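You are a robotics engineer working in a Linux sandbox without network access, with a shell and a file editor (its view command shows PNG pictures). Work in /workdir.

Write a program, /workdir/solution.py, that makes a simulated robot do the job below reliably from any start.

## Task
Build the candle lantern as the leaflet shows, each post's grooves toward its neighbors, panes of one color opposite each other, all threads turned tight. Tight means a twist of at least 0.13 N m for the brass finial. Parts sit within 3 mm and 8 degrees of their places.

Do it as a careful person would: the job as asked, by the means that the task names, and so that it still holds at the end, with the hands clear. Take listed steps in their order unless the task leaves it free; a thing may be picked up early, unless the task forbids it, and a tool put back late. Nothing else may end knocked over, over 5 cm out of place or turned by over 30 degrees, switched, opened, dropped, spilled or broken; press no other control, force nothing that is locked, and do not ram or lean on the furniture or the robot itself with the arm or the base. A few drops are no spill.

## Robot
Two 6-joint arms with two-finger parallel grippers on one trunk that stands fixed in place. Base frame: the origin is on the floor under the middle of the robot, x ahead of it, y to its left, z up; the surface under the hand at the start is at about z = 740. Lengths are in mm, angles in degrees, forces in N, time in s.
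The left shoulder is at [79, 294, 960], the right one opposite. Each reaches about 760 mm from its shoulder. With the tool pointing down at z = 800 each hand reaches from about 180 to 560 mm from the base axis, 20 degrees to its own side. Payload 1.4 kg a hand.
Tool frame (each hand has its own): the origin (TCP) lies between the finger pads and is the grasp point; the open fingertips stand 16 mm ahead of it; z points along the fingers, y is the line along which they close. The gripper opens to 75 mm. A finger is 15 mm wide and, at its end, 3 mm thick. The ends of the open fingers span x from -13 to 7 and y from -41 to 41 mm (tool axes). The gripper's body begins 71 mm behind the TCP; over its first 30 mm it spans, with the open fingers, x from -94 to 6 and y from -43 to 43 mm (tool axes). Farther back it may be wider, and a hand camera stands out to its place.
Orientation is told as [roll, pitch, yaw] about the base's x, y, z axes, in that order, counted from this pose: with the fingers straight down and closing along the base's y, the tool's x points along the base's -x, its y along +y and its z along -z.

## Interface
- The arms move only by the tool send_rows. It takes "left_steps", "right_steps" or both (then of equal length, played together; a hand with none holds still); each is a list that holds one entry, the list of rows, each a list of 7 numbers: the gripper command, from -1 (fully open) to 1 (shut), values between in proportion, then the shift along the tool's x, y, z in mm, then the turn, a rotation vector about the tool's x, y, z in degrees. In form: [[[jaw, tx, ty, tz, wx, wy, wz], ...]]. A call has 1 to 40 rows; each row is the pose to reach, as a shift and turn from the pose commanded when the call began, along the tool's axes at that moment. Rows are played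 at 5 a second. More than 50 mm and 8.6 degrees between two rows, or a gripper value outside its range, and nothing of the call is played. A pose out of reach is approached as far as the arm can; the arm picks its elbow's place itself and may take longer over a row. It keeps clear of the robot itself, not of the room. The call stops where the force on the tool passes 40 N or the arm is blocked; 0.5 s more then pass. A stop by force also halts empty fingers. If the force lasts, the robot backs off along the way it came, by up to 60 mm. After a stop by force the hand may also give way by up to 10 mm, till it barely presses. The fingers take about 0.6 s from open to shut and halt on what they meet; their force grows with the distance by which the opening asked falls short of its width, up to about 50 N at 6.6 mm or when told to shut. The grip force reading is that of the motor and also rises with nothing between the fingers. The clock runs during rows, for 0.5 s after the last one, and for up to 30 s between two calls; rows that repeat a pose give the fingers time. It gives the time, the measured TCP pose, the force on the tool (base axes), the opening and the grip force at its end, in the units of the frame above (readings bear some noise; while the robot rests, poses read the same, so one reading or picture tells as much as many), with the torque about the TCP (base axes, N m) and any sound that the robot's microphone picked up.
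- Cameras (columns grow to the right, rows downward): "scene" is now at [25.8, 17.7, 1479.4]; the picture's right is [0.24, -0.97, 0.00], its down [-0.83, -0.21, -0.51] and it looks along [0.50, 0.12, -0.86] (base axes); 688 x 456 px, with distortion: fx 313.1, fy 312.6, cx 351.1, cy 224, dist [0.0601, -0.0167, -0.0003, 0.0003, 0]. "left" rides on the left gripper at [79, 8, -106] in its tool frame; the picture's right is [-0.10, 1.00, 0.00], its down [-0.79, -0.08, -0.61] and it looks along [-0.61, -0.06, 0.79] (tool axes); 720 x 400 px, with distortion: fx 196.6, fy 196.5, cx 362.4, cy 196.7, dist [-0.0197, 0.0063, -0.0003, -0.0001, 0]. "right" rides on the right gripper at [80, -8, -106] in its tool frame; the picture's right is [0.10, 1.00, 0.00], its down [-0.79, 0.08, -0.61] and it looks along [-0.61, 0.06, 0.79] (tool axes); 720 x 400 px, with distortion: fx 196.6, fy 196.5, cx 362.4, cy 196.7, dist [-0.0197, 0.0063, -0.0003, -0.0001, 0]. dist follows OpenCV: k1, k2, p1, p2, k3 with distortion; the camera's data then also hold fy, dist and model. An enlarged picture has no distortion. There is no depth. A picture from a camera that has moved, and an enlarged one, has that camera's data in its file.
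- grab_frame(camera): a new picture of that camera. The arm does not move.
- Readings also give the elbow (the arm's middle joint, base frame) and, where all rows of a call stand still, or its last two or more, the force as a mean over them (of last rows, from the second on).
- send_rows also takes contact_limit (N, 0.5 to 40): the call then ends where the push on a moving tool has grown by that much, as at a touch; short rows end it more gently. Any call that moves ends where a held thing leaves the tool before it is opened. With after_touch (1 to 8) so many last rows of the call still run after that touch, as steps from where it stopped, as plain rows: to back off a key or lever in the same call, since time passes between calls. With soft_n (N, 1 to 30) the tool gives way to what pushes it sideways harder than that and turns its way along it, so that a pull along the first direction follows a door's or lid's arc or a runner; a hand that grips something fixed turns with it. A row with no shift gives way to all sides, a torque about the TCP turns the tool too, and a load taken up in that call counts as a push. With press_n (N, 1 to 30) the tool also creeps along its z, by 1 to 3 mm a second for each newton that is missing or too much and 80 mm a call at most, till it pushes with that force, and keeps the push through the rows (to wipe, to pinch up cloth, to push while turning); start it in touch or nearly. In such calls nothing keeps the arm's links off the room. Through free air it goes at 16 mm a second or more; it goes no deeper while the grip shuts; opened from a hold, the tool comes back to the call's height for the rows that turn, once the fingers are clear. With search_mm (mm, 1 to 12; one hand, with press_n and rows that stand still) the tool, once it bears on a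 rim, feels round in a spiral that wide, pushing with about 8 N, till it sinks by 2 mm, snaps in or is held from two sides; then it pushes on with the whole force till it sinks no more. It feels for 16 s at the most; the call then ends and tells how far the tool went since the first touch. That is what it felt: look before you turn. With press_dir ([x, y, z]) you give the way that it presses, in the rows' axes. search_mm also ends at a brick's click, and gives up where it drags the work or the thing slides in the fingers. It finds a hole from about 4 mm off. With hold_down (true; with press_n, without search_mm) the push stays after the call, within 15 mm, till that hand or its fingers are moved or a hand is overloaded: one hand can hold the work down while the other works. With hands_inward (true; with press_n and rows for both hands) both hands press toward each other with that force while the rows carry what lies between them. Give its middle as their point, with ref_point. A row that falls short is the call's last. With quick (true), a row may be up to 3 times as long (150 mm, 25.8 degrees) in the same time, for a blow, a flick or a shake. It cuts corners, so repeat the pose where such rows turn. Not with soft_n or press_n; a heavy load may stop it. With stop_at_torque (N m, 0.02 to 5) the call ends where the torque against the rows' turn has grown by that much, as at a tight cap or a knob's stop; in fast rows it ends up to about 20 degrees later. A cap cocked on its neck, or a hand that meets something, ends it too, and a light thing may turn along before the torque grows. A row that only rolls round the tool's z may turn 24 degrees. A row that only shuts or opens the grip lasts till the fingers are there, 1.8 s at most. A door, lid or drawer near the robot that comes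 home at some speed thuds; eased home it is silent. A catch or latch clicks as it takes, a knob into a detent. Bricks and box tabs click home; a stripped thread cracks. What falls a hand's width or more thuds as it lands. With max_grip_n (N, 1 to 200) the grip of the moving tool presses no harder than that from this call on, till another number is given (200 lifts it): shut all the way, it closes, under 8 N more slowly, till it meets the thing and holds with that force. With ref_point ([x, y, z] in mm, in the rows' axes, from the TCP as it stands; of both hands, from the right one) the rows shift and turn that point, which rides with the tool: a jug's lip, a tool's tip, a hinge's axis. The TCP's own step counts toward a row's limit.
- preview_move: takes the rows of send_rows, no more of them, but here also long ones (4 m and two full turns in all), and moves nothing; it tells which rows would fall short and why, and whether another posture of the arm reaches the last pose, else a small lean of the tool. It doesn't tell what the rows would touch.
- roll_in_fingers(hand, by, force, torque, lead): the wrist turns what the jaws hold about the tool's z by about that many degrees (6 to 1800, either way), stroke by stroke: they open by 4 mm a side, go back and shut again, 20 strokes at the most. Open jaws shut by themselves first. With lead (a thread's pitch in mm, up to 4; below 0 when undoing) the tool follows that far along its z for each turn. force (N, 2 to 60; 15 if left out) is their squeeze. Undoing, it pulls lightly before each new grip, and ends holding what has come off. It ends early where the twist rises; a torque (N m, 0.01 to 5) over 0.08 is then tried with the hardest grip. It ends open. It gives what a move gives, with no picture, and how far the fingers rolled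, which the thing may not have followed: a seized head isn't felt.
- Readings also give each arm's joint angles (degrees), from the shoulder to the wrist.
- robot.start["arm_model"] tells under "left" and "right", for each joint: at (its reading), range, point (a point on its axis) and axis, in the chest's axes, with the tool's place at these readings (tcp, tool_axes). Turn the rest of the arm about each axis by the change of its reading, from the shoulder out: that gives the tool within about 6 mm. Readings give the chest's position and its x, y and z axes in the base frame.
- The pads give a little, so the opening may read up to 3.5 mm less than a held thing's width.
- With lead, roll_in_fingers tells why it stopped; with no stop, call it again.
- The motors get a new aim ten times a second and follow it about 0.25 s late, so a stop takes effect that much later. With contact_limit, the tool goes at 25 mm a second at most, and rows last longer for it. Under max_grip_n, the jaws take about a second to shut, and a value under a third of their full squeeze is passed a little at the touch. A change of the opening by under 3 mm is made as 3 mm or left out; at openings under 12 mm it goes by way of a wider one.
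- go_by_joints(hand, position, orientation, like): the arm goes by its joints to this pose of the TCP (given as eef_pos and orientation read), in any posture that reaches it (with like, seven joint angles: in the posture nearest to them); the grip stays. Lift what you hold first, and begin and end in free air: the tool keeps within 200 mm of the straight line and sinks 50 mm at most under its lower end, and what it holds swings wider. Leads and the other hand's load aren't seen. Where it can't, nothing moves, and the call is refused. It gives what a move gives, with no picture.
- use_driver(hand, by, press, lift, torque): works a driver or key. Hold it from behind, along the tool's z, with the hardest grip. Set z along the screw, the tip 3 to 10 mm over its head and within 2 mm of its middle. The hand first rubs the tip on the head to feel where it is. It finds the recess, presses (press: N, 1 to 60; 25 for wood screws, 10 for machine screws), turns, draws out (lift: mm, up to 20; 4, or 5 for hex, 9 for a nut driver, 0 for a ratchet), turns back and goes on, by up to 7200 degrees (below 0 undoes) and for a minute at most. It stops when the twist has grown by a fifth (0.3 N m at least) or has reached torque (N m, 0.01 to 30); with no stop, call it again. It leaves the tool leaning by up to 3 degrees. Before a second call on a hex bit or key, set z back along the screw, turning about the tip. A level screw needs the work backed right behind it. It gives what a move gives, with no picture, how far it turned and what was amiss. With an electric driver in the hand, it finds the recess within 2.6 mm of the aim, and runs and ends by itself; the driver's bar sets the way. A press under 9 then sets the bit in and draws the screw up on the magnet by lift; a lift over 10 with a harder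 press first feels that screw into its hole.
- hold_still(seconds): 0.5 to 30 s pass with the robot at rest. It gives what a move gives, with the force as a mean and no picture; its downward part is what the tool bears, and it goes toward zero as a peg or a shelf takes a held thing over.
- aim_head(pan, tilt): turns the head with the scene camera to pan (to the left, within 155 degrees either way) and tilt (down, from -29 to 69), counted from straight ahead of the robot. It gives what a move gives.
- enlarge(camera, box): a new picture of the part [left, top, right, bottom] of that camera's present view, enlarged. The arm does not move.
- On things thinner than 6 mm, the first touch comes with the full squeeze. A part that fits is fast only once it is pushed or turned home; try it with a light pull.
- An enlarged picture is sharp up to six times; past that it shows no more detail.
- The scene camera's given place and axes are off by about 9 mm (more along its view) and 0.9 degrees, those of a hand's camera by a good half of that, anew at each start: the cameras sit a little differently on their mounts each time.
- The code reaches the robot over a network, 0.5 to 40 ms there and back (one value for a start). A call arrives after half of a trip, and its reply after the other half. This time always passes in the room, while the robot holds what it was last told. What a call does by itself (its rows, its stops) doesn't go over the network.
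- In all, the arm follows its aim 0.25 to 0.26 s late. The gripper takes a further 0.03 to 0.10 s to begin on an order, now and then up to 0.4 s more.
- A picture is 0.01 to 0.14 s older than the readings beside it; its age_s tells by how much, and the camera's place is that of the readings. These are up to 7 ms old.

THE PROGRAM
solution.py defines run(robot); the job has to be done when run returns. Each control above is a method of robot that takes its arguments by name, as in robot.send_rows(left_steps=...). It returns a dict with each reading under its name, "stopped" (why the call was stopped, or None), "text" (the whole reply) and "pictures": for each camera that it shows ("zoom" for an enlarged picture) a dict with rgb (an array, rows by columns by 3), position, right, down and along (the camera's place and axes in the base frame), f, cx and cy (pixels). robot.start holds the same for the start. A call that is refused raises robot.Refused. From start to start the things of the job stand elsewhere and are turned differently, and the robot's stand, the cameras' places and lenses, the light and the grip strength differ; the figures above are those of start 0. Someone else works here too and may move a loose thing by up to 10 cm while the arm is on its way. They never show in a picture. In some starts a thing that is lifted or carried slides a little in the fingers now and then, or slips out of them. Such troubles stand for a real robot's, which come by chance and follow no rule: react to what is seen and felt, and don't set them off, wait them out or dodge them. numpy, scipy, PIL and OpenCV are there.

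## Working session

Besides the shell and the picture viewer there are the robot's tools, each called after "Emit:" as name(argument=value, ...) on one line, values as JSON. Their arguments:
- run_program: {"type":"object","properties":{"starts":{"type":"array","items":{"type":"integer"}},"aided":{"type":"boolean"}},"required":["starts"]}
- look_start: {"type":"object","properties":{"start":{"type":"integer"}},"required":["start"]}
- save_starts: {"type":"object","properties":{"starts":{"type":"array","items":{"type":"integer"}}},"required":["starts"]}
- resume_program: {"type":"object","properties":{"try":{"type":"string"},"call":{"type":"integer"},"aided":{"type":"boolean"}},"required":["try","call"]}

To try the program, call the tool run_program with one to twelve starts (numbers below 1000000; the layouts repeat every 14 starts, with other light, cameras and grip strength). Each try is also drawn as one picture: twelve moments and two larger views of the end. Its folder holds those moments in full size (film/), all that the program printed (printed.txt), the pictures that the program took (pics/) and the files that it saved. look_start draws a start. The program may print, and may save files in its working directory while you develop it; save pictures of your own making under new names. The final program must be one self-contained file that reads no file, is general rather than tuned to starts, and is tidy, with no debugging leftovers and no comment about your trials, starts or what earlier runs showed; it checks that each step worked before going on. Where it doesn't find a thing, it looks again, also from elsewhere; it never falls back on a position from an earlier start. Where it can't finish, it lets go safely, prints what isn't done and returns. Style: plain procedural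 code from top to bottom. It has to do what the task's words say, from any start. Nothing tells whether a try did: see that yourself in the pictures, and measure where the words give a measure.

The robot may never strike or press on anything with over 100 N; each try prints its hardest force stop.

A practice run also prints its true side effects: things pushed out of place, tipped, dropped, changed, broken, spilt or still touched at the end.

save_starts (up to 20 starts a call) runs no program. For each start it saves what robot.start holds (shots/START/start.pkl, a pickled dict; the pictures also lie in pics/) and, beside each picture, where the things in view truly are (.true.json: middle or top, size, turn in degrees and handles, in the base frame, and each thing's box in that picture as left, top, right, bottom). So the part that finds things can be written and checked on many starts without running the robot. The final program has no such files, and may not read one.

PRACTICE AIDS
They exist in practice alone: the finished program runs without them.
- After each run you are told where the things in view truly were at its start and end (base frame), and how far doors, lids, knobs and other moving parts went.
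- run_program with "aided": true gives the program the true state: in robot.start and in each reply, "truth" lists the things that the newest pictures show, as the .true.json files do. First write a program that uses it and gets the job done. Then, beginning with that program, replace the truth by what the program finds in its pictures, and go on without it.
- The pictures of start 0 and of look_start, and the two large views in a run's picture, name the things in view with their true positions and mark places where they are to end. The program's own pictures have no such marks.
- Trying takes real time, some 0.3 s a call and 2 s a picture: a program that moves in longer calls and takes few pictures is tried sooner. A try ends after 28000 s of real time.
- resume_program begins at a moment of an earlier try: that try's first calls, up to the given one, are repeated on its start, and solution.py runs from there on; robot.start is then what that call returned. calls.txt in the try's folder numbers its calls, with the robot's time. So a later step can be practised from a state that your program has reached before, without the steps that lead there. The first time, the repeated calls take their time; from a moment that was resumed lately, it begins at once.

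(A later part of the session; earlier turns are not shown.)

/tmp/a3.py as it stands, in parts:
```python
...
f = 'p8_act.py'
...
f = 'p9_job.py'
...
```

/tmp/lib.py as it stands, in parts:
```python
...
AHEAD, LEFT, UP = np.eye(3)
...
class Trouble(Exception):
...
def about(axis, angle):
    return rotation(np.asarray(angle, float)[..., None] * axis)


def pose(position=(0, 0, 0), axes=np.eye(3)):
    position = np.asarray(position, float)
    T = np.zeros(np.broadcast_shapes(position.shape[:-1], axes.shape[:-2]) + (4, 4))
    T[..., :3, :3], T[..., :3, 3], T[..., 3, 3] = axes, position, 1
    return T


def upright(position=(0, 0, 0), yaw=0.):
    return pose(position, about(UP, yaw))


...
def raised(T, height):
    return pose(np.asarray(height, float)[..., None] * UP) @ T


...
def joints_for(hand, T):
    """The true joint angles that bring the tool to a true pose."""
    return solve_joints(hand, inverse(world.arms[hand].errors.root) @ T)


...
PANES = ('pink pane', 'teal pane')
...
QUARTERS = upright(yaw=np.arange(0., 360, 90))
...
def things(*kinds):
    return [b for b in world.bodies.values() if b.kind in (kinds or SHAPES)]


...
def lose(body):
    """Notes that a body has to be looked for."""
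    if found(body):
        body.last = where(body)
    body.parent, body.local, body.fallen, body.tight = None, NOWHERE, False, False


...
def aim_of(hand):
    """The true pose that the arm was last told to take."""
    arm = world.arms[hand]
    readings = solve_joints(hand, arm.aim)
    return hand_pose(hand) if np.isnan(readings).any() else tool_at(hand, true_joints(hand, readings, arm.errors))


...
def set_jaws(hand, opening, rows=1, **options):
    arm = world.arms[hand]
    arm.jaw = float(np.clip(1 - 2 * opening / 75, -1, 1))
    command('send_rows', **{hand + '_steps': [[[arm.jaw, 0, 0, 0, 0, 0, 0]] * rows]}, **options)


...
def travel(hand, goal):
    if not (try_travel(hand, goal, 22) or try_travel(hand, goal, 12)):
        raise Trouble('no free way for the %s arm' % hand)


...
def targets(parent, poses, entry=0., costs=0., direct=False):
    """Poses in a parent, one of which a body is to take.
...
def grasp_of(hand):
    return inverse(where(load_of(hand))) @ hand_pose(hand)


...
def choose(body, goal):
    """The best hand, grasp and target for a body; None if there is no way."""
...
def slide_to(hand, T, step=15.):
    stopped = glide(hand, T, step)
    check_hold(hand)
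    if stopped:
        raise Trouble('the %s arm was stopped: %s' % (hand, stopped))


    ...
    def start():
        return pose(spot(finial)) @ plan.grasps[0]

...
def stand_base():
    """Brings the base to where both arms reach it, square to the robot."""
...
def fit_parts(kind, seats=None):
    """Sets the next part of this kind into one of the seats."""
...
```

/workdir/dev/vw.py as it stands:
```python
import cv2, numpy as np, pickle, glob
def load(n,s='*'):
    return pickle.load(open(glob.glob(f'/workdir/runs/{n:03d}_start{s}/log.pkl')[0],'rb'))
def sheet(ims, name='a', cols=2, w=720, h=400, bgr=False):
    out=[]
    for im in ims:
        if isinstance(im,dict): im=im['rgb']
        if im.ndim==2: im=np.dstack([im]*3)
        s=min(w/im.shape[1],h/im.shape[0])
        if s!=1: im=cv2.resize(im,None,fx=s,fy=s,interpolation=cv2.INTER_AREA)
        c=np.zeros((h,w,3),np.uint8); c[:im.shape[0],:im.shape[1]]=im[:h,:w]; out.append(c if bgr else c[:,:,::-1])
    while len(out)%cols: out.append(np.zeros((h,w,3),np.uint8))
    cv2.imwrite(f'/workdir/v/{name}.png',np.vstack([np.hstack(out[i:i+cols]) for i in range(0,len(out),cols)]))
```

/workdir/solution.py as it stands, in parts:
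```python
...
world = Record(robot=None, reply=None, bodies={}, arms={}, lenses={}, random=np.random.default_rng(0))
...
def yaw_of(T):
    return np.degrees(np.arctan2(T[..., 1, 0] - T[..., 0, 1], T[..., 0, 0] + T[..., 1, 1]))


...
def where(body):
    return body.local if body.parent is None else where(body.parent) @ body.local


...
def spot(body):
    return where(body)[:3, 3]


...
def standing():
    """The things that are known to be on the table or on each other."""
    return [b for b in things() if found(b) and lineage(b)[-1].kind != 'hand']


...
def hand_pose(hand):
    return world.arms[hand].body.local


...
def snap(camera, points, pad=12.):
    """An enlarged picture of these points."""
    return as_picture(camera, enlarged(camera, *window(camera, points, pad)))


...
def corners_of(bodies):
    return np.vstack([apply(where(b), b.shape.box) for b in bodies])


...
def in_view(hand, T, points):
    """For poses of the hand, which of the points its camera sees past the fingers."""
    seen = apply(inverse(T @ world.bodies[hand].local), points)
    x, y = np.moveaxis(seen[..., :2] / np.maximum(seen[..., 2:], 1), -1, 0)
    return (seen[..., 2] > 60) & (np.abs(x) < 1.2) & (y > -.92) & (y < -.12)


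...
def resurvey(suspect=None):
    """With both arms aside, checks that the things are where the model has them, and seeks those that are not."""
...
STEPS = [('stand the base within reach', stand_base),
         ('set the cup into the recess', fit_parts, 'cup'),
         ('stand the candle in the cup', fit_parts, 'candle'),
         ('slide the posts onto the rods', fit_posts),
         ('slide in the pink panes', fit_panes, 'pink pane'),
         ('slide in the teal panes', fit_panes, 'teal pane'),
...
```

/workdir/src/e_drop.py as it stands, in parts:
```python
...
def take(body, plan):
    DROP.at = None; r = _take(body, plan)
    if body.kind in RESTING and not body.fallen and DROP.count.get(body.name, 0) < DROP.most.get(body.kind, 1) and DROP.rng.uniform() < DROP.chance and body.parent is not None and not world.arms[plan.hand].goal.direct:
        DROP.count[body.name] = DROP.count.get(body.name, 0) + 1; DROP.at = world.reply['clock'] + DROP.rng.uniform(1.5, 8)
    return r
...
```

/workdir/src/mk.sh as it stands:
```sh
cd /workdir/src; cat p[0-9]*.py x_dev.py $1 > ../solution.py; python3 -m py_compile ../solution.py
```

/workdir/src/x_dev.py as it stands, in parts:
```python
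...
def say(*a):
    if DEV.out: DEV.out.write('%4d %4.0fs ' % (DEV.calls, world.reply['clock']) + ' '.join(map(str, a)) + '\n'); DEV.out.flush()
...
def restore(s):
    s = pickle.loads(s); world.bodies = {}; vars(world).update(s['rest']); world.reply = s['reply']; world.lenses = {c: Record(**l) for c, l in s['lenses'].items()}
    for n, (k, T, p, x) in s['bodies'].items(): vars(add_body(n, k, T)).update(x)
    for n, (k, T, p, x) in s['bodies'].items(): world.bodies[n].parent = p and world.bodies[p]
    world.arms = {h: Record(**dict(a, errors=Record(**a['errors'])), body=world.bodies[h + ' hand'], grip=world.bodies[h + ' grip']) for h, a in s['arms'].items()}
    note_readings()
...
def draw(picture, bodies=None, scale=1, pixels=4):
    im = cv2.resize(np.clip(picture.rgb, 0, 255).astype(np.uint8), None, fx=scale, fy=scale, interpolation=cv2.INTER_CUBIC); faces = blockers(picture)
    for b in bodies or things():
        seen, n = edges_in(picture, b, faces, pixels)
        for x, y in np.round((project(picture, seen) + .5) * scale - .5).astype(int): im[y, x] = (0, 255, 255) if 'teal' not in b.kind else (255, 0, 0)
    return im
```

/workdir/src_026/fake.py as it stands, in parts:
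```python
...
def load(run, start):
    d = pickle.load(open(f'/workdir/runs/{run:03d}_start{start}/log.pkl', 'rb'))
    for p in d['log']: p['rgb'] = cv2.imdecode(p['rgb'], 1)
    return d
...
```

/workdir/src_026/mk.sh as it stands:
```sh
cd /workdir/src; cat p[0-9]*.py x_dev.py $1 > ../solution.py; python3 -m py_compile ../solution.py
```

```bash
cd /workdir/src; cat > tr.sh <<'E'
# tr.sh run start... : short trace
r=$1; shift
for s in "$@"; do echo "== $s"; grep -E "DROP|TROUBLE|recognise|carry [a-z]+ ?[a-z0-9]* ?[0-9]? (left|right)|END|GAVE|seek|ASTRAY|CRASH|STOP [^i]*(force|blocked)" /workdir/runs/${r}_start$s/trace.txt | grep -v "carry TROUBLE\|travel TROUBLE.*slipped\|take TROUBLE.*not where\|KeyError" | python3 -c "
import sys,re
last=None
for l in sys.stdin:
    l=re.sub(r' +',' ',l.rstrip()); l=re.sub(r'\.0\b','',l); l=re.sub(r'(\d)\.\d*(?=[ \]])',r'\1',l) if 'carry' in l else l; l=re.sub(r' real \d+$','',l)
    k=re.sub(r'[\d.]+','',l.split('TRUE')[0])+l.split('TRUE')[-1][:30]*('TRUE' in l)
    if k!=last: print(l[:150])
    last=k
"; done
E
sh tr.sh 027 74 75 76 77 78 79 80 81
```

```text
== 74
 88 105s carry frame right tilt 10 cost 4 to [ 558 -338 740 0 0 -41]
 100 129s DROP frame [ 461.6 -297.8 808.7]
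 128 164s recognise frame True [ 457.7 -297.8 751.6] lean 6 fallen None score 1.04 TRUE [([457, -288, 758], -72, 11)]
 130 180s carry frame right tilt 10 cost 2 to [ 552 -351 763 -18 13 105]
 154 221s recognise frame True [ 550.2 -356.1 745. ] lean 0 None score 1.37 TRUE [([553, -347, 745], -72, 0)]
 154 221s carry base left tilt 20 cost 0 to [320 20 740 -0 -0 -90]
 174 257s look TROUBLE the base is not where it was
 192 265s carry base left tilt 20 cost 0 to [320 20 740 -0 -0 -90]
 212 298s carry candle left tilt 30 cost 0 to [ 0 0 19 -0 -0 -105]
 224 314s DROP candle [407.4 329.9 793.2]
 252 348s recognise candle True [408. 330.9 774. ] lean 0 None score 0.81 TRUE [([399, 337, 774], -140, 0)]
 254 364s carry candle left tilt 30 cost 0 to [ 0 0 19 0 0 -15]
 309 418s carry candle left tilt 30 cost 0 to [ 0 0 19 0 0 75]
 321 440s DROP candle [320.3 29.1 812. ]
 349 474s recognise candle True [322. 29.1 789.9] lean 0 base score 1.28 TRUE [([318, 34, 790], 179, 0)]
 351 486s carry candle right tilt 30 cost 0 to [ 0 0 19 0 0 0]
 487 645s recognise candle True [343.8 8.3 792.2] lean 56 fallen None score 1.35 TRUE [([340, 13, 791], 88, 54)]
 489 658s carry candle right tilt 80 cost 3 to [ 322 -164 744 -8 10 78]
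 512 705s recognise candle True [ 317.3 -163. 774. ] lean 0 None score 0.76 TRUE [([317, -158, 774], 163, 0)]
 512 705s carry candle right tilt 30 cost 0 to [ 0 0 19 0 0 60]
 662 871s carry candle left tilt 30 cost 0 to [ 0 0 19 0 0 75]
 756 986s carry candle right tilt 30 cost 0 to [ 0 0 19 0 0 150]
1012 1266s carry candle right tilt 30 cost 0 to [ 0 0 19 0 0 150]
1056 1319s carry candle left tilt 30 cost 0 to [ 0 0 19 0 0 165]
1106 1377s carry candle right tilt 30 cost 0 to [ 0 0 19 0 0 150]
1106 1377s CRASH Traceback (most recent call last):
1106 1377s END real 1536 cpu 143 MB 346
== 75
 85 109s carry frame right tilt 10 cost 4 to [ 534 -458 740 -0 -0 -116]
 97 131s DROP frame [ 238.6 -141.2 873.6]
 124 160s recognise frame True [ 220.4 -103.2 745. ] lean 0 None score 1.30 TRUE [([240, -102, 745], -6, 0)]
 126 172s carry frame right tilt 10 cost 4 to [ 534 -458 740 -0 -0 -94]
 145 201s carry base left tilt 30 cost 0 to [300 -20 740 -0 -0 -90]
 166 234s carry finial 0 right tilt 15 cost 1 to [ -50 -50 154 -0 -0 -135 ]
 179 265s DROP finial 0 [233.2 58.9 937.1]
 206 295s recognise finial 0 True [248.3 288.1 749.6] lean 118 fallen None score 1.76 TRUE [([276, 288, 749], 33, 114)]
 208 309s carry finial 0 left tilt 105 cost 6 to [299 232 750 -48 -80 -48]
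 230 350s recognise finial 0 True [296.2 244.4 751.1] lean 91 fallen None score 1.69 TRUE [([324, 244, 750], 26, 90)]
 230 350s carry finial 0 left tilt 65 cost 2 to [ 290 238 745 -31 -17 -118]
 254 396s recognise finial 0 True [287.6 238.8 752.6] lean 0 None score 1.86 TRUE [([314, 238, 752], -56, 0)]
 254 396s carry finial 3 right tilt 15 cost 1 to [-50 -50 154 0 0 0 ]
 267 424s DROP finial 3 [316.1 -40.7 940.7]
 294 453s recognise finial 3 True [336.2 18.4 769.8] lean 87 fallen None score 1.58 TRUE [([358, 17, 770], -36, 87)]
 296 466s carry finial 3 left tilt 75 cost 7 to [ 259 148 745 26 21 -100]
 319 516s recognise finial 3 True [257.8 150.3 752.6] lean 0 None score 1.77 TRUE [([283, 150, 752], 55, 0)]
 319 516s carry finial 1 left tilt 15 cost 1 to [ -50 -50 154 -0 -0 -135 ]
 332 544s DROP finial 1 [276.3 138.8 885.5]
 359 573s recognise finial 1 True [357.9 98.5 752.6] lean 0 None score 1.94 TRUE [([382, 97, 752], -31, 0)]
 361 587s carry finial 1 left tilt 15 cost 1 to [-50 -50 154 0 0 150 ]
 394 630s carry finial 3 right tilt 15 cost 1 to [ 50 -50 154 0 0 -45 ]
 438 681s carry finial 2 right tilt 15 cost 1 to [ 50 50 154 0 0 -15 ]
 457 711s DROP finial 2 [345.1 -65.9 934.8]
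 483 744s recognise finial 2 True [303.8 -37.6 766.7] lean 90 fallen None score 1.41 TRUE [([324, -38, 766], -160, 90)]
 485 755s carry finial 2 right tilt 70 cost 5 to [ 299 -188 745 -24 -22 -92]
 508 812s recognise finial 2 True [ 294.8 -186.8 752.6] lean 0 None score 1.68 TRUE [([312, -187, 752], 64, 0)]
 508 812s carry finial 2 right tilt 15 cost 1 to [ 50 50 154 0 0 120 ]
 546 860s carry finial 0 left tilt 20 cost 1 to [-50 50 154 -0 -0 -90 ]
 584 905s carry post 2 right tilt 35 cost 1 to [ 50 -50 15 0 0 90]
 596 926s DROP post 2 [ 506.4 -101. 790.5]
 620 957s recognise post 2 True [ 507.8 -101.1 817.7] lean 0 holder score 0.83 TRUE [([528, -106, 814], -123, 0)]
 622 972s carry post 2 right tilt 35 cost 1 to [ 50 -50 15 0 0 90]
1061 1285s CRASH Traceback (most recent call last):
1061 1285s END real 1642 cpu 197 MB 361
== 76
 88 108s carry frame right tilt 10 cost 4 to [ 360 -308 740 0 0 121]
 93 121s look TROUBLE the frame is not where it was
 118 154s recognise frame True [324.6 33.4 745. ] lean 0 None score 2.04 TRUE [([316, 31, 745], -111, 0)]
 120 167s carry frame right tilt 10 cost 4 to [ 360 -308 740 -0 -0 -141]
 132 186s DROP frame [ 337.4 -159.7 804.3]
 160 218s recognise frame True [ 334.5 -158.7 750.8] lean 5 fallen None score 2.15 TRUE [([325, -161, 751], -73, 5)]
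 162 232s carry frame right tilt 10 cost 2 to [ 360 -306 763 13 -16 76 ]
 185 278s recognise frame True [ 360.2 -302.1 745. ] lean 0 None score 2.13 TRUE [([350, -305, 745], 77, 0)]
 185 278s carry base left tilt 20 cost 0 to [330 0 740 0 0 180]
 206 317s carry post 2 right tilt 25 cost 0 to [ 50 50 15 0 0 180]
 219 342s DROP post 2 [ 451.5 -113.9 901.7]
 247 372s recognise post 2 True [ 505.7 -174.3 749.5] lean 90 fallen None score 1.44 TRUE [([496, -177, 750], -172, 90)]
 249 388s carry post 2 right tilt 70 cost 1 to [ 534 -440 740 0 0 -52]
 272 429s recognise post 2 True [ 536.7 -439. 802. ] lean 0 None score 1.15 TRUE [([528, -442, 802], -53, 0)]
 272 429s carry post 3 right tilt 25 cost 0 to [ 50 50 15 0 0 180]
 285 460s DROP post 3 [295.3 -56.6 914. ]
 314 490s recognise post 3 True [387.8 -89.6 749.4] lean 90 fallen None score 1.99 TRUE [([379, -93, 750], 112, 90)]
 316 504s carry post 3 left tilt 70 cost 1 to [372 208 740 0 0 111]
 354 560s recognise post 3 True [379.8 -90.5 749.3] lean 90 fallen None score 2.04 TRUE [([371, -93, 750], 113, 90)]
 356 576s carry post 3 left tilt 70 cost 1 to [390 208 740 0 0 112]
 379 622s recognise post 3 True [387.9 209.4 802. ] lean 0 None score 1.05 TRUE [([380, 206, 802], -157, 180)]
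 379 622s carry post 3 left tilt 25 cost 0 to [ 50 50 15 0 0 180]
 430 690s carry post 0 left tilt 35 cost 1 to [-50 -50 15 0 0 0]
 442 709s DROP post 0 [551.6 -4.3 793. ]
 471 742s recognise post 0 True [553.2 -3.8 813.7] lean 0 holder score 0.82 TRUE [([544, -7, 814], -91, 0)]
 473 758s ASTRAY [-7.9 6.2 -5.7 0.1 -0.3 -0.5] [-88.3 -16.1 103.8 61.1 88.7 -2.8] [-86.6 -15. 101. 62.5 89.7 -1.8] ["right joints allow a turn about t
 474 759s ASTRAY [-7.1 5.5 -5.5 0.1 -0.2 -0.4] [-88.3 -16.1 103.8 61.1 88.7 -2.8] [-86.7 -15.1 101.2 62.5 89.7 -1.8] []
 475 760s carry post 0 left tilt 35 cost 1 to [-50 -50 15 0 0 0]
 518 812s carry post 2 right tilt 35 cost 1 to [-50 50 15 -0 -0 -90]
 563 869s carry post 1 right tilt 40 cost 1 to [ 50 -50 15 0 0 90]
 576 888s DROP post 1 [524.9 -23.5 833. ]
 604 920s recognise post 1 True [447.2 27.7 759.6] lean 80 fallen None score 1.57 TRUE [([438, 24, 760], -16, 80)]
 656 1011s carry post 1 left tilt 90 cost 10 to [449 191 750 -12 -89 -12]
 678 1053s recognise post 1 True [379.8 212.7 750.3] lean 90 fallen None score 2.11 TRUE [([372, 210, 750], -105, 90)]
 678 1053s carry post 1 left tilt 70 cost 0 to [324 232 740 0 0 104]
 703 1106s recognise post 1 True [320.8 231.3 802. ] lean 0 None score 0.93 TRUE [([313, 228, 802], 106, 0)]
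 703 1106s carry post 1 left tilt 15 cost 3 to [ 50 -50 15 0 0 90]
 742 1164s carry finial 1 right tilt 15 cost 1 to [ 50 -50 154 0 0 120 ]
 755 1192s DROP finial 1 [ 505.9 -174.8 844.7]
 783 1226s recognise finial 1 True [ 488.4 -206.7 750.4] lean 89 fallen None score 1.75 TRUE [([479, -210, 750], 159, 90)]
 785 1240s carry finial 1 right tilt 50 cost 3 to [ 520 -317 742 -14 -10 -110]
 808 1286s recognise finial 1 True [ 520.4 -315.9 752.6] lean 0 None score 1.90 TRUE [([511, -319, 752], -91, 0)]
 808 1286s carry finial 2 right tilt 15 cost 1 to [ 50 -50 154 0 0 90 ]
 820 1313s DROP finial 2 [ 480.3 -172.6 777.9]
 848 1348s recognise finial 2 True [ 480.5 -172.5 752.6] lean 0 None score 1.94 TRUE [([471, -175, 752], -175, 0)]
 850 1363s carry finial 1 right tilt 15 cost 1 to [ 50 50 154 -0 -0 -135 ]
 850 1363s CRASH Traceback (most recent call last):
 850 1363s END real 1535 cpu 208 MB 389
== 77
 97 126s recognise finial 3 True [ 816.5 -357.5 756.7] lean 36 fallen None score 0.80 TRUE [([481, -351, 752], 77, 0)]
 98 133s carry frame right tilt 10 cost 5 to [ 366 -464 740 -0 -0 -118]
 111 154s DROP frame [ 367.5 -463.9 748.6]
 114 158s feel_way TROUBLE the frame slipped out of the fingers
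 139 195s recognise frame True [ 367.3 -464.1 745. ] lean 0 None score 2.10 TRUE [([363, -460, 745], -30, 0)]
 143 203s recognise finial 3 False TRUE [([591, -10, 752], 81, 0), ([481, -351, 752], 77, 0), ([458, -239, 752], 77, 0)]
 147 209s seek_from_above ['frame', 'finial 3']
 160 237s recognise finial 3 False TRUE [([591, -10, 752], 81, 0), ([481, -351, 752], 77, 0), ([458, -239, 752], 77, 0)]
 193 306s recognise finial 3 True [ 637.9 -137.8 752.6] lean 0 None score 1.20 TRUE [([638, -138, 752], -148, 0)]
 195 321s carry base left tilt 20 cost 0 to [330 -40 740 -0 -0 -90]
 214 350s carry post 0 right tilt 30 cost 0 to [ 50 -50 15 0 0 90]
 251 404s recognise post 0 True [466.6 80.5 749.5] lean 90 fallen None score 1.74 TRUE [([469, 83, 750], -167, 90)]
 253 421s carry post 0 right tilt 70 cost 2 to [534 154 740 0 0 104]
 276 462s recognise post 0 True [542.1 157.6 802. ] lean 0 None score 1.32 TRUE [([545, 159, 802], -166, 180)]
 276 462s carry post 0 left tilt 30 cost 0 to [ 50 -50 15 0 0 90]
 321 523s carry post 2 right tilt 40 cost 1 to [-50 -50 15 0 0 0]
 334 544s DROP post 2 [ 542.5 -167.3 837.5]
 361 576s recognise post 2 True [ 540.9 -167.1 814.3] lean 0 holder score 0.71 TRUE [([541, -165, 814], -90, 0)]
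 363 592s carry post 3 right tilt 40 cost 1 to [-50 -50 15 0 0 0]
 381 621s DROP post 3 [274.2 9.7 912. ]
 406 651s recognise post 3 True [752.9 567. 757.6] lean 87 fallen None score 0.89 TRUE [([541, -116, 814], -90, 0)]
 407 658s carry post 2 right tilt 40 cost 1 to [-50 -50 15 0 0 0]
 495 744s recognise post 3 True [748.9 576.3 762.8] lean 87 fallen None score 0.47 TRUE [([540, -116, 814], -90, 0)]
 496 751s carry post 2 right tilt 47 cost 0 to [-50 -50 15 0 0 0]
 585 831s recognise post 3 True [742.2 598.5 757. ] lean 89 fallen None score 0.56 TRUE [([540, -116, 814], -90, 0)]
 586 838s carry post 2 right tilt 54 cost 0 to [-50 -50 15 0 0 0]
 676 922s recognise post 3 True [757. 579.9 753.8] lean 88 fallen None score 1.00 TRUE [([540, -116, 814], -90, 0)]
 677 930s carry post 2 right tilt 72 cost 2 to [ 324 -242 740 0 0 -23]
 690 954s recognise post 2 True [ 319.5 -245.8 802. ] lean 0 None score 0.73 TRUE [([320, -238, 802], -25, 0)]
 690 954s carry post 2 right tilt 35 cost 1 to [-50 -50 15 0 0 0]
 778 1044s recognise post 3 True [753. 581.2 758.9] lean 80 fallen None score 0.48 TRUE [([540, -116, 814], -90, 0)]
 779 1051s carry post 2 right tilt 38 cost 0 to [-50 -50 15 0 0 0]
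 862 1126s recognise post 3 True [750.3 608.6 749.9] lean 88 fallen None score 0.39 TRUE [([540, -116, 814], -90, 0)]
 863 1134s carry post 2 right tilt 44 cost 0 to [-50 -50 15 0 0 0]
 863 1134s CRASH Traceback (most recent call last):
 863 1134s END real 1544 cpu 198 MB 358
== 78
 87 116s carry base left tilt 20 cost 0 to [420 20 740 0 0 180]
 107 148s carry post 0 right tilt 35 cost 1 to [ 50 50 15 0 0 180]
 120 172s DROP post 0 [ 367.2 -123.3 908.7]
 148 203s recognise post 0 True [299.6 -68.5 750.3] lean 90 fallen None score 2.16 TRUE [([304, -66, 750], -130, 90)]
 150 218s carry post 0 right tilt 70 cost 1 to [ 468 -458 740 -0 -0 -159]
 173 265s recognise post 0 True [ 468.4 -454.5 802. ] lean 0 None score 0.74 TRUE [([474, -455, 802], -159, 0)]
 173 265s carry post 1 right tilt 35 cost 1 to [ 50 50 15 0 0 180]
 186 296s DROP post 1 [372.3 -40.5 914.1]
 215 328s recognise post 1 True [ 363.2 -125.9 749.3] lean 90 fallen None score 1.44 TRUE [([368, -124, 750], -74, 90)]
 217 345s carry post 1 right tilt 70 cost 1 to [ 264 -440 740 0 0 -13]
 240 389s recognise post 1 True [ 262.9 -441.6 802. ] lean 0 None score 0.77 TRUE [([268, -438, 802], -14, 0)]
 240 389s carry post 0 right tilt 35 cost 1 to [ 50 50 15 0 0 180]
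 279 448s recognise finial 2 True [ 271. -241.3 752.6] lean 0 None score 1.87 TRUE [([277, -239, 752], -78, 0)]
 286 459s recognise post 0 True [ 400.6 -417.3 749.4] lean 90 fallen None score 1.06 TRUE [([406, -415, 750], -81, 90)]
 289 478s carry post 0 right tilt 80 cost 2 to [ 462 -464 740 0 0 -83]
 312 517s recognise post 0 True [ 464.2 -464.1 802. ] lean 0 None score 0.89 TRUE [([468, -459, 802], 6, 180)]
 312 517s carry post 2 right tilt 35 cost 1 to [ 50 50 15 0 0 180]
 324 545s DROP post 2 [ 408.7 -289.4 793.4]
 354 580s recognise post 0 True [ 460.6 -460.5 802. ] lean 0 None score 0.81 TRUE [([468, -459, 802], 6, 180)]
 361 589s recognise post 2 True [ 408.2 -291.1 813.5] lean 2 holder score 0.41 TRUE [([414, -286, 814], -126, 0)]
 364 607s carry post 0 right tilt 30 cost 0 to [ 50 50 15 0 0 180]
 403 654s carry post 2 right tilt 35 cost 1 to [ 50 -50 15 0 0 90]
 448 709s carry post 1 right tilt 35 cost 1 to [-50 50 15 -0 -0 -90]
 454 720s take TROUBLE the post 1 faces another way
 469 725s carry post 1 right tilt 35 cost 1 to [-50 50 15 -0 -0 -90]
 513 776s carry post 3 right tilt 55 cost 1 to [-50 -50 15 0 0 0]
 525 795s DROP post 3 [ 371.3 -323.4 792.8]
 553 827s recognise post 3 True [ 369.6 -324.2 812.8] lean 1 holder score 0.73 TRUE [([375, -320, 814], -132, 0)]
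 555 845s carry post 3 right tilt 55 cost 1 to [-50 -50 15 0 0 0]
 599 896s carry cup left tilt 20 cost 1 to [ 528 196 740 -0 -0 -120]
 614 922s DROP cup [524. 195.5 743.2]
 623 930s carry cup left tilt 20 cost 1 to [ 528 196 740 -0 -0 -119]
 635 945s DROP cup [525.6 197.9 768.5]
 638 950s feel_way TROUBLE the cup slipped out of the fingers
 663 983s recognise cup True [526.7 193.2 749. ] lean 0 None score 2.25 TRUE [([530, 196, 749], -31, 0)]
 665 999s carry cup left tilt 20 cost 1 to [ 528 196 740 -0 -0 -129]
 684 1024s carry cup left tilt 20 cost 1 to [528 196 740 -0 -0 -99]
 722 1072s carry cup left tilt 20 cost 1 to [528 196 740 0 0 20]
 817 1195s carry cup left tilt 20 cost 1 to [534 202 740 0 0 -9]
 836 1218s carry cup left tilt 20 cost 1 to [534 202 740 0 0 20]
 855 1241s carry cup left tilt 20 cost 1 to [534 202 740 0 0 -69]
 893 1291s CRASH Traceback (most recent call last):
 893 1291s END real 1510 cpu 182 MB 352
== 79
 88 114s carry frame right tilt 10 cost 4 to [ 540 -404 740 0 0 -52]
 101 139s DROP frame [ 540.3 -402.5 751.1]
 104 143s feel_way TROUBLE the frame slipped out of the fingers
 130 178s recognise frame True [ 539.3 -401.1 745. ] lean 0 None score 1.98 TRUE [([530, -412, 745], 127, 0)]
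 132 195s carry base left tilt 20 cost 0 to [370 0 740 -0 -0 -90]
 152 224s carry cup left tilt 25 cost 2 to [ 0 0 16 0 0 180]
 164 243s DROP cup [382.2 96.5 940.5]
 191 276s recognise cup True [422.3 122.7 749. ] lean 0 None score 2.38 TRUE [([421, 113, 749], -104, 0)]
 193 290s carry cup left tilt 30 cost 2 to [ 0 0 16 0 0 0]
 211 320s DROP cup [372.8 9.9 911.6]
 240 357s recognise cup True [371.9 9.1 766. ] lean 0 base score 2.05 TRUE [([369, 0, 765], -24, 0)]
 242 370s carry candle left tilt 30 cost 0 to [ 0 0 19 0 0 -75]
 260 398s DROP candle [371.9 10.9 912. ]
 288 435s recognise candle True [377. -4.3 793.1] lean 74 fallen None score 1.38 TRUE [([375, -14, 793], -151, 73)]
 290 449s carry candle right tilt 60 cost 2 to [366 196 740 0 0 21]
 314 492s recognise candle True [363.4 198.8 774. ] lean 0 None score 1.08 TRUE [([364, 190, 774], -88, 0)]
 314 492s carry candle right tilt 30 cost 0 to [ 0 0 19 0 0 150]
 333 523s DROP candle [370.3 9.7 913.8]
 360 561s recognise candle True [406.8 -20.1 780.4] lean 89 fallen None score 1.64 TRUE [([405, -29, 780], -61, 90)]
 569 898s GAVE UP there is no way to reach the candle
 569 898s carry finial 1 right tilt 15 cost 1 to [ 50 -50 154 0 0 -30 ]
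 586 932s DROP finial 1 [323.9 -40.4 933. ]
 612 973s recognise finial 1 True [ 363.5 -194.7 749.5] lean 113 fallen None score 1.72 TRUE [([357, -204, 749], -73, 114)]
 619 990s recognise candle True [407.1 -20. 780.1] lean 89 fallen None score 1.58 TRUE [([405, -29, 780], -61, 90)]
 621 1002s carry finial 1 right tilt 110 cost 8 to [ 336 -290 750 -71 67 71]
 655 1055s recognise finial 1 True [ 345.1 -242. 752.6] lean 0 None score 1.86 TRUE [([339, -250, 752], 28, 0)]
 659 1064s recognise candle True [407.1 -20.1 780.1] lean 89 fallen None score 1.51 TRUE [([405, -29, 780], -61, 90)]
 661 1078s carry finial 0 right tilt 15 cost 1 to [ 50 -50 154 0 0 30 ]
 673 1097s DROP finial 0 [ 369.3 -139. 853.6]
 699 1132s recognise finial 0 True [414.9 -84.8 751.3] lean 88 fallen None score 0.88 TRUE [([410, -93, 750], -33, 90)]
 706 1146s recognise candle True [406.1 -20.3 780.7] lean 89 fallen None score 1.32 TRUE [([405, -29, 780], -61, 90)]
 708 1159s carry finial 0 right tilt 40 cost 4 to [ 421 -154 742 -7 -13 -59 ]
 732 1203s recognise finial 0 True [ 422.2 -153.7 752.6] lean 0 None score 1.89 TRUE [([416, -164, 752], -130, 0)]
 732 1203s carry finial 0 right tilt 15 cost 1 to [ 50 -50 154 0 0 180 ]
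 732 1203s CRASH Traceback (most recent call last):
 732 1203s END real 1529 cpu 287 MB 371
== 80
 94 113s carry frame right tilt 10 cost 4 to [ 354 -362 740 0 0 79]
 106 137s DROP frame [ 388.4 -161.4 800.2]
 134 170s recognise frame True [ 387.1 -161.3 745. ] lean 0 None score 1.73 TRUE [([387, -168, 745], 73, 0)]
 136 186s carry frame right tilt 10 cost 4 to [ 354 -362 740 -0 -0 -105]
 155 210s carry base left tilt 20 cost 0 to [330 0 740 0 0 180]
 176 245s carry finial 1 right tilt 15 cost 1 to [ 50 -50 154 0 0 90 ]
 214 299s carry finial 2 right tilt 15 cost 1 to [ 50 50 154 0 0 60 ]
 258 352s carry finial 0 left tilt 20 cost 1 to [-50 -50 154 0 0 0 ]
 277 382s DROP finial 0 [370.9 48.5 932. ]
 304 419s recognise finial 0 True [371.4 50.6 907.4] lean 0 base score 1.86 TRUE [([376, 44, 907], -101, 0)]
 306 433s carry finial 3 right tilt 25 cost 1 to [-50 50 154 0 0 -0 ]
 324 460s DROP finial 3 [373. -51.6 932.5]
 349 498s recognise finial 3 True [ 429.2 -142.1 749.5] lean 89 fallen None score 1.74 TRUE [([429, -149, 750], -2, 90)]
 351 513s carry finial 3 right tilt 65 cost 2 to [ 435 -147 742 -3 14 27]
 374 553s recognise finial 3 True [ 436.5 -146.6 752.6] lean 0 None score 1.67 TRUE [([436, -154, 752], -175, 0)]
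 374 553s carry finial 3 right tilt 15 cost 1 to [-50 50 154 -0 -0 -90 ]
 418 605s carry post 3 right tilt 45 cost 2 to [ 50 50 15 0 0 180]
 821 921s carry post 3 right tilt 89 cost 2 to [ 534 -458 740 0 0 -56]
 834 950s recognise post 3 False TRUE [([338, -1081, 10], 158, 90)]
 877 1017s seek_from_above ['post 3']
 893 1057s recognise post 3 False TRUE [([338, -1081, 10], 158, 90)]
 988 1240s recognise post 3 True [204.9 337.1 755.7] lean 86 fallen None score 0.60 TRUE [([642, 71, 814], -86, 0)]
 990 1255s carry post 0 left tilt 45 cost 2 to [ 50 -50 15 0 0 90]
 990 1255s CRASH Traceback (most recent call last):
 990 1255s END real 1580 cpu 215 MB 405
== 81
 88 109s carry frame right tilt 10 cost 4 to [ 360 -446 740 0 0 -65]
 101 133s DROP frame [ 358.7 -446.4 750.3]
 104 137s feel_way TROUBLE the frame slipped out of the fingers
 129 170s recognise frame True [ 357.9 -446.4 745. ] lean 0 None score 1.69 TRUE [([355, -447, 745], 24, 0)]
 132 187s carry finial 1 right tilt 15 cost 3 to [ 360 -158 740 0 0 -90]
 144 208s DROP finial 1 [370.4 -47.6 788.4]
 172 244s recognise finial 1 True [372.9 -47.6 752.6] lean 0 None score 1.22 TRUE [([374, -49, 752], -95, 0)]
 174 258s carry finial 1 right tilt 15 cost 3 to [ 372 -158 740 0 0 77]
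 184 275s take TROUBLE the fingers did not get the finial 1
 210 309s recognise finial 1 True [ 377.6 -123. 752.6] lean 0 None score 1.74 TRUE [([379, -125, 752], -98, 0)]
 212 326s carry base left tilt 30 cost 0 to [330 -20 740 -0 -0 -90]
 232 356s carry candle left tilt 30 cost 0 to [ 0 0 19 -0 -0 -105]
 244 371s DROP candle [572. 140.5 790.4]
 272 407s recognise candle True [572.1 140.2 774. ] lean 0 None score 0.85 TRUE [([576, 134, 774], 102, 0)]
 274 422s carry candle left tilt 30 cost 0 to [ 0 0 19 -0 -0 -105]
 286 439s DROP candle [545.9 84.4 832.6]
 313 473s recognise candle True [546.2 83.3 774. ] lean 0 None score 0.74 TRUE [([549, 78, 774], 95, 0)]
 315 487s carry candle left tilt 30 cost 0 to [ 0 0 19 0 0 75]
 358 536s carry candle right tilt 30 cost 0 to [ 0 0 19 0 0 0]
1022 1324s carry candle right tilt 30 cost 0 to [ 0 0 19 0 0 0]
1110 1427s CRASH Traceback (most recent call last):
1110 1427s END real 1519 cpu 150 MB 350
```

```bash
cd /workdir/src; python3 - <<'E'
import pickle
d=pickle.load(open('/workdir/runs/026_start64/log.pkl','rb'))
print([(e['f'],e['call']) for e in d['log'] if e['f']!='look'], list(d['states']))
E
sed -n 185,200p ../runs/026_start64/trace.txt | cut -c1-200; sed -n 510,516p ../runs/026_start64/calls.txt; cat ../runs/026_start64/printed.txt | head -20; ls ../runs/026_start64/film
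```

```text
[('resurvey', 76), ('resurvey', 195), ('resurvey', 514), ('resurvey', 606), ('resurvey', 697), ('resurvey', 788), ('resurvey', 879), ('resurvey', 970), ('resurvey', 1061), ('resurvey', 1152), ('resurvey', 1243)] [88, 110, 138, 180, 211, 254, 289, 328, 383, 423, 444, 483, 500, 1323, 1330]
 494  641s   take width 24.0
 500  648s   look l n2 rack 0.79/1379 drift 1.5/0.3 off 1.0 at [ 632.   136.7  740.    -0.    -0.  -169.4]
 500  648s carry pane 1 left tilt 35 cost 1.5 to [ 50.  -0.  20.  -0.  -0. -90.] real 704
 505  653s   look l n2 rack 0.85/1466 pane 1 0.93/347 drift 1.1/0.1 off 0.9 at [ -0.6 -22.6   8.   -2.5  -0.   -0. ]
 507  656s   feel_way left 0.0 [-1.3  0.6  0.7]
 508  657s   feel_way left 0.0 [1.1 0.3 0.2]
 510  660s   take width 4.0
 512  667s    STOP stopped in row 20 (left hand): the held thing left the tool; the commanded pose is now the measured one ['heard: thud'] [ 1.2 -0.3  0.9]
 512  667s   travel TROUBLE the pane 1 slipped out of the fingers
 512  667s   carry TROUBLE the pane 1 slipped out of the fingers
 512  667s regroup
 532  677s   find pane 1 [     0.      0. -10000.] 0.21
 532  677s seek_from_above ['pane 1']
 541  687s   find pane 1 [     0.      0. -10000.] 0.20
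 550  695s   find pane 1 [     0.      0. -10000.] 0.15
 559  701s   find pane 1 [     0.      0. -10000.] 0.34
510 660.2 s hold_still
511 662.6 s send_rows
512 667.2 s send_rows
513 668.4 s send_rows
514 670.6 s send_rows
515 676.0 s send_rows
516 677.1 s hold_still
Trying again: the candle slipped out of the fingers
Trying again: the pane 1 slipped out of the fingers
Trying again: the pane 1 is not in sight
Trying again: the pane 1 is not in sight
Trying again: the pane 1 is not in sight
Trying again: the pane 1 is not in sight
Trying again: the pane 1 is not in sight
Trying again: the pane 1 is not in sight
Trying again: the pane 1 is not in sight
Trying again: the pane 1 is not in sight
Giving up: the pane 1 is not where it was. Not done: slide in the pink panes; slide in the teal panes; put the rack back; lay on the top frame; put on the finials; turn the finials tight.
00_0s.png
01_38s.png
02_87s.png
03_128s.png
04_202s.png
05_294s.png
06_451s.png
07_622s.png
08_773s.png
09_905s.png
10_1116s.png
11_1244s.png
```

```bash
cd /workdir/src; cat > rs.sh <<'E'
# rs.sh run start call [exp.py] : build a solution.py that resumes from a logged state
cat > /tmp/e_resume.py <<P
def begin(robot):
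    d = pickle.load(open('/workdir/runs/$(printf %03d $1)_start$2/log.pkl', 'rb')); world.robot = robot
    restore(d['states'].get($3) or [e for e in d['log'] if e['call'] == $3][0]['state']); DEV.calls = $3
    for a in world.arms.values():
        for k, v in dict(goal=None, tries=0).items(): vars(a).setdefault(k, v)
def prepare(): pass
P
[ -n "$4" ] && cat $4 >> /tmp/e_resume.py
sh mk.sh /tmp/e_resume.py
E
cat >> x_dev.py <<'E'
def shot(name, points, cams=('left', 'right', 'scene'), pad=16):
    for c in cams:
        if c == 'scene' or in_view(c, hand_pose(c), points).any():
            cv2.imwrite('shot_%s_%s.jpg' % (name, c), draw(snap(c, points, pad), standing())[..., ::-1])
def truth_of(key): return [(t['centre'], t['yaw'], t['tilt']) for t in getattr(world, 'truth', []) if key in t['name']]
E
cat > e_pane0.py <<'E'
def exp():
    resurvey(); pane = world.bodies['pane 1']; say('pane', where(pane).round(1), [(b.name, spot(b), yaw_of(where(b)).round()) for b in standing() if b.parent is None])
    shot('a', corners_of(standing()))
STEPS[:] = [('x', exp)]
def persist(step): step()
def clear_hands(): pass
E
sh rs.sh 26 64 514 e_pane0.py
```

```text
(no output)
```

Emit:
resume_program(try="026_start64", call=514, aided=true)

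```text
start 64: the program ran to its end; ended at 710 s after 25 calls; force stops 0; side effects: none; picture: runs/028_start64/film.png
truly, at the start (base frame, mm): lantern base middle [452.0, -3.0, 820.0], turned 28.0 degrees; grooved post middle [484.0, -216.0, 814.0], turned -135.0 degrees; grooved post middle [449.0, -251.0, 814.0], turned -135.0 degrees; grooved post middle [414.0, -286.0, 814.0], turned -135.0 degrees; grooved post middle [378.0, -322.0, 814.0], turned -135.0 degrees; candle cup middle [527.0, 169.0, 749.0], turned -65.0 degrees; pillar candle middle [589.0, 97.0, 774.0], turned -176.0 degrees; pink pane middle [676.0, 180.0, 808.0], turned -137.0 degrees; teal pane middle [737.0, 114.0, 808.0], turned -137.0 degrees; pink pane middle [710.0, 143.0, 808.0], turned -137.0 degrees; teal pane middle [771.0, 77.0, 808.0], turned -137.0 degrees; top frame middle [630.0, -103.0, 745.0], turned -137.0 degrees; brass finial middle [549.0, -263.0, 752.0], turned -54.0 degrees; brass finial middle [309.0, -297.0, 752.0], turned 71.0 degrees; brass finial middle [354.0, -241.0, 752.0], turned -80.0 degrees; brass finial middle [367.0, -88.0, 752.0], turned 34.0 degrees
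truly, at the end (base frame, mm): lantern base middle [392.0, -19.0, 820.0], turned 0.0 degrees; grooved post middle [342.0, 31.0, 818.0], turned -91.0 degrees; grooved post middle [342.0, -69.0, 818.0], turned 0.0 degrees; grooved post middle [442.0, 31.0, 818.0], turned 178.0 degrees; grooved post middle [442.0, -69.0, 818.0], turned 91.0 degrees; candle cup middle [392.0, -18.0, 765.0], turned -155.0 degrees; pillar candle middle [392.0, -19.0, 794.0], turned 147.0 degrees; pink pane middle [441.0, -19.0, 820.0], turned 90.0 degrees; teal pane middle [635.0, 117.0, 808.0], turned -169.0 degrees; pink pane middle [551.0, 3.0, 746.0], turned 133.0 degrees; teal pane middle [645.0, 68.0, 808.0], turned -169.0 degrees; top frame middle [630.0, -103.0, 745.0], turned -137.0 degrees; brass finial middle [549.0, -263.0, 752.0], turned -54.0 degrees; brass finial middle [309.0, -297.0, 752.0], turned 71.0 degrees; brass finial middle [354.0, -241.0, 752.0], turned -80.0 degrees; brass finial middle [305.0, -156.0, 752.0], turned 33.0 degrees
```

```bash
cd /workdir/src; cat ../runs/028_start64/trace.txt | cut -c1-400; ls ../runs/028_start64; head -3 ../runs/028_start64/calls.txt; tail -2 ../runs/028_start64/calls.txt; cat > sv.py <<'E'
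# sv.py run pattern [cols]: sheet of saved shots -> v/p.png
import sys,glob,cv2; sys.path.insert(0,'/workdir/dev')
from vw import sheet
fs=[f for p in sys.argv[2].split(',') for f in sorted(glob.glob('/workdir/runs/%03d_start*/shot_%s*.jpg'%(int(sys.argv[1]),p)))]; print([f.split('shot_')[1] for f in fs])
sheet([cv2.imread(f)[...,::-1].copy() for f in fs],'p',int(sys.argv[3]) if len(sys.argv)>3 else 2)
E
python3 sv.py 28 a
```

```text
 514  671s persist exp 
 529  677s   find_lost scene [('pane 1', [([551.0, 3.0, 746.0], 133.0, 94)])]
 529  677s    likeliest pane 1 1 [0.92, 0.91, 0.86, 0.84, 0.83, 0.8, 0.78, 0.76] [536.  12. 776.  86.] [517.   5. 800. 112.] [521.   4. 788.  63.]
 531  689s   watch left dist 244 along 1.00
 533  696s   watch right dist 240 along 0.97
 536  696s    likeliest pane 1 3 [1.36, 1.32, 0.86, 0.84] [550.   3. 746.  87.] [551.   3. 746.  93.] [565.  16. 746.  93.]
 536  696s   recognise pane 1 True [550.6   3.5 746.2] lean 86 fallen None score 1.33 TRUE [([551.0, 3.0, 746.0], 133.0, 94)]
 538  710s pane [[  0.7   0.1   0.7 506.9]
 [ -0.7   0.1   0.7 -36.6]
 [ -0.   -1.    0.1 741.7]
 [  0.    0.    0.    1. ]] [('rack', array([632.1, 136.8, 740. ]), np.float64(-169.0)), ('holder', array([ 428.4, -268. ,  740. ]), np.float64(-135.0)), ('base', array([391. , -17.5, 740. ]), np.float64(180.0)), ('frame', array([ 628.7, -103.6,  740. ]), np.float64(-137.0)), ('leaflet', array([ 659.3, -294.4,  740. ]), np.float64(-135.0)), ('finial 0', array([ 303.4, -154.7,  740. ]), np.float64(
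 539  710s END real 536 cpu 9 MB 317
calls.txt
film
film.png
log.pkl
pics
printed.txt
shot_a_scene.jpg
solution.py
trace.txt
1 4.5 s send_rows
2 7.7 s send_rows
3 8.9 s aim_head
538 709.8 s send_rows
539 709.8 s enlarge
['a_scene.jpg']
```

View /workdir/v/p.png

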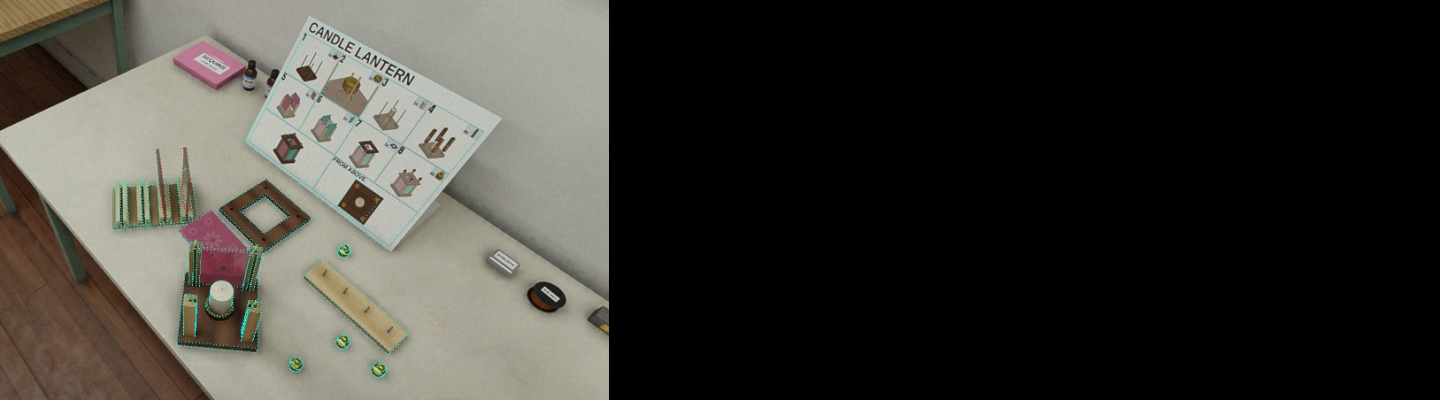

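```bash
cd /workdir/src; cat > e_pane1.py <<'E'
def exp():
    while stand_base(): pass
    base = world.bodies['base']
    for n in ('candle', 'cup'): pass
    for k, (x, y, yaw) in enumerate([(20, 150, 0)]):
        panes = [p for p in things(*PANES) if p.parent is world.bodies['rack']]
        while fit_parts('cup'): pass
        while fit_parts('candle'): pass
        T = upright(spot(base) + (x, y, 0), yaw)
        plans = [(choose(p, targets(None, T @ QUARTERS[::2])), p) for p in panes]; plan, pane = min([q for q in plans if q[0]], key=lambda q: q[0].cost); hand = plan.hand
        world.arms[hand].goal = targets(None, T[None]); h = take(pane, plan); slide_to(hand, raised(aim_of(hand), h), 6)
        travel(hand, joints_for(hand, raised(plan.target, 40) @ grasp_of(hand)))
        lean = pose(T[:3, 3]) @ pose(axes=about(-AHEAD, 20)) @ pose(-T[:3, 3])
        slide_to(hand, raised(lean @ plan.target, 3) @ grasp_of(hand), 6); set_jaws(hand, 60, 2); lose(pane)
        slide_to(hand, raised(aim_of(hand), 60)); resurvey(); say('pane', where(pane).round(2))
    shot('a', corners_of(standing()))
STEPS[:] = [('x', exp)]
def persist(step): step()
def clear_hands(): pass
E
sh mk.sh e_pane1.py
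```

```text
(no output)
```

Emit:
run_program(starts=[84], aided=true)

```text
start 84: the program ran to its end; ended at 353 s after 256 calls; force stops 0; side effects: none; picture: runs/029_start84/film.png
truly, at the start (base frame, mm): lantern base middle [500.0, 213.0, 820.0], turned -87.0 degrees; grooved post middle [552.0, 37.0, 814.0], turned -85.0 degrees; grooved post middle [556.0, -13.0, 814.0], turned -85.0 degrees; grooved post middle [561.0, -62.0, 814.0], turned -85.0 degrees; grooved post middle [565.0, -112.0, 814.0], turned -85.0 degrees; candle cup middle [603.0, 373.0, 749.0], turned -162.0 degrees; pillar candle middle [349.0, 234.0, 774.0], turned 71.0 degrees; pink pane middle [370.0, 373.0, 808.0], turned -53.0 degrees; teal pane middle [442.0, 427.0, 808.0], turned -53.0 degrees; pink pane middle [410.0, 403.0, 808.0], turned -53.0 degrees; teal pane middle [482.0, 456.0, 808.0], turned -53.0 degrees; top frame middle [356.0, -18.0, 745.0], turned -120.0 degrees; brass finial middle [415.0, -203.0, 752.0], turned -11.0 degrees; brass finial middle [615.0, 93.0, 752.0], turned 78.0 degrees; brass finial middle [497.0, -207.0, 752.0], turned 117.0 degrees; brass finial middle [669.0, -161.0, 752.0], turned -103.0 degrees
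truly, at the end (base frame, mm): lantern base middle [336.0, 2.0, 820.0], turned -91.0 degrees; grooved post middle [552.0, 37.0, 814.0], turned -85.0 degrees; grooved post middle [556.0, -13.0, 814.0], turned -85.0 degrees; grooved post middle [561.0, -62.0, 814.0], turned -85.0 degrees; grooved post middle [565.0, -112.0, 814.0], turned -85.0 degrees; candle cup middle [336.0, 2.0, 765.0], turned -149.0 degrees; pillar candle middle [336.0, 2.0, 794.0], turned 54.0 degrees; pink pane middle [370.0, 373.0, 808.0], turned -53.0 degrees; teal pane middle [355.0, 214.0, 742.0], turned 1.0 degrees; pink pane middle [410.0, 403.0, 808.0], turned -53.0 degrees; teal pane middle [482.0, 456.0, 808.0], turned -53.0 degrees; top frame middle [412.0, -383.0, 745.0], turned 150.0 degrees; brass finial middle [415.0, -203.0, 752.0], turned -11.0 degrees; brass finial middle [615.0, 93.0, 752.0], turned 78.0 degrees; brass finial middle [497.0, -207.0, 752.0], turned 117.0 degrees; brass finial middle [669.0, -161.0, 752.0], turned -103.0 degrees
```

```bash
cd /workdir/src; tail -14 ../runs/029_start84/trace.txt | cut -c1-200; python3 sv.py 29 a
```

```text
 223  298s   feel_way left 0.0 [ 0.4  0.  -0.1]
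 224  299s   feel_way left 0.0 [ 0.4 -0.4  0.7]
 226  302s   take width 4.4
 246  318s   find_lost scene [('pane 2', [([355.0, 214.0, 742.0], 1.0, 90)])]
 246  318s    likeliest pane 2 1 [2.87, 2.84, 2.47, 2.45, 2.35, 2.35, 2.34, 2.31] [350. 218. 744.  89.] [350. 218. 743.  90.] [342. 213. 760. 101.]
 248  329s   watch left dist 232 along 0.97
 250  338s   watch right dist 299 along 0.97
 253  338s    likeliest pane 2 3 [1.6, 1.54, 0.99, 0.98] [350. 219. 741.  93.] [350. 218. 741.  90.] [350. 199. 740.  91.]
 253  338s   recognise pane 2 True [349.8 218.2 741.5] lean 90 fallen None score 1.52 TRUE [([355.0, 214.0, 742.0], 1.0, 90)]
 255  353s pane [[ -1.    0.   -0.  350.2]
 [ -0.   -0.    1.  158.7]
 [  0.    1.    0.  741.5]
 [  0.    0.    0.    1. ]]
 256  353s END real 301 cpu 40 MB 301
['a_scene.jpg']
```

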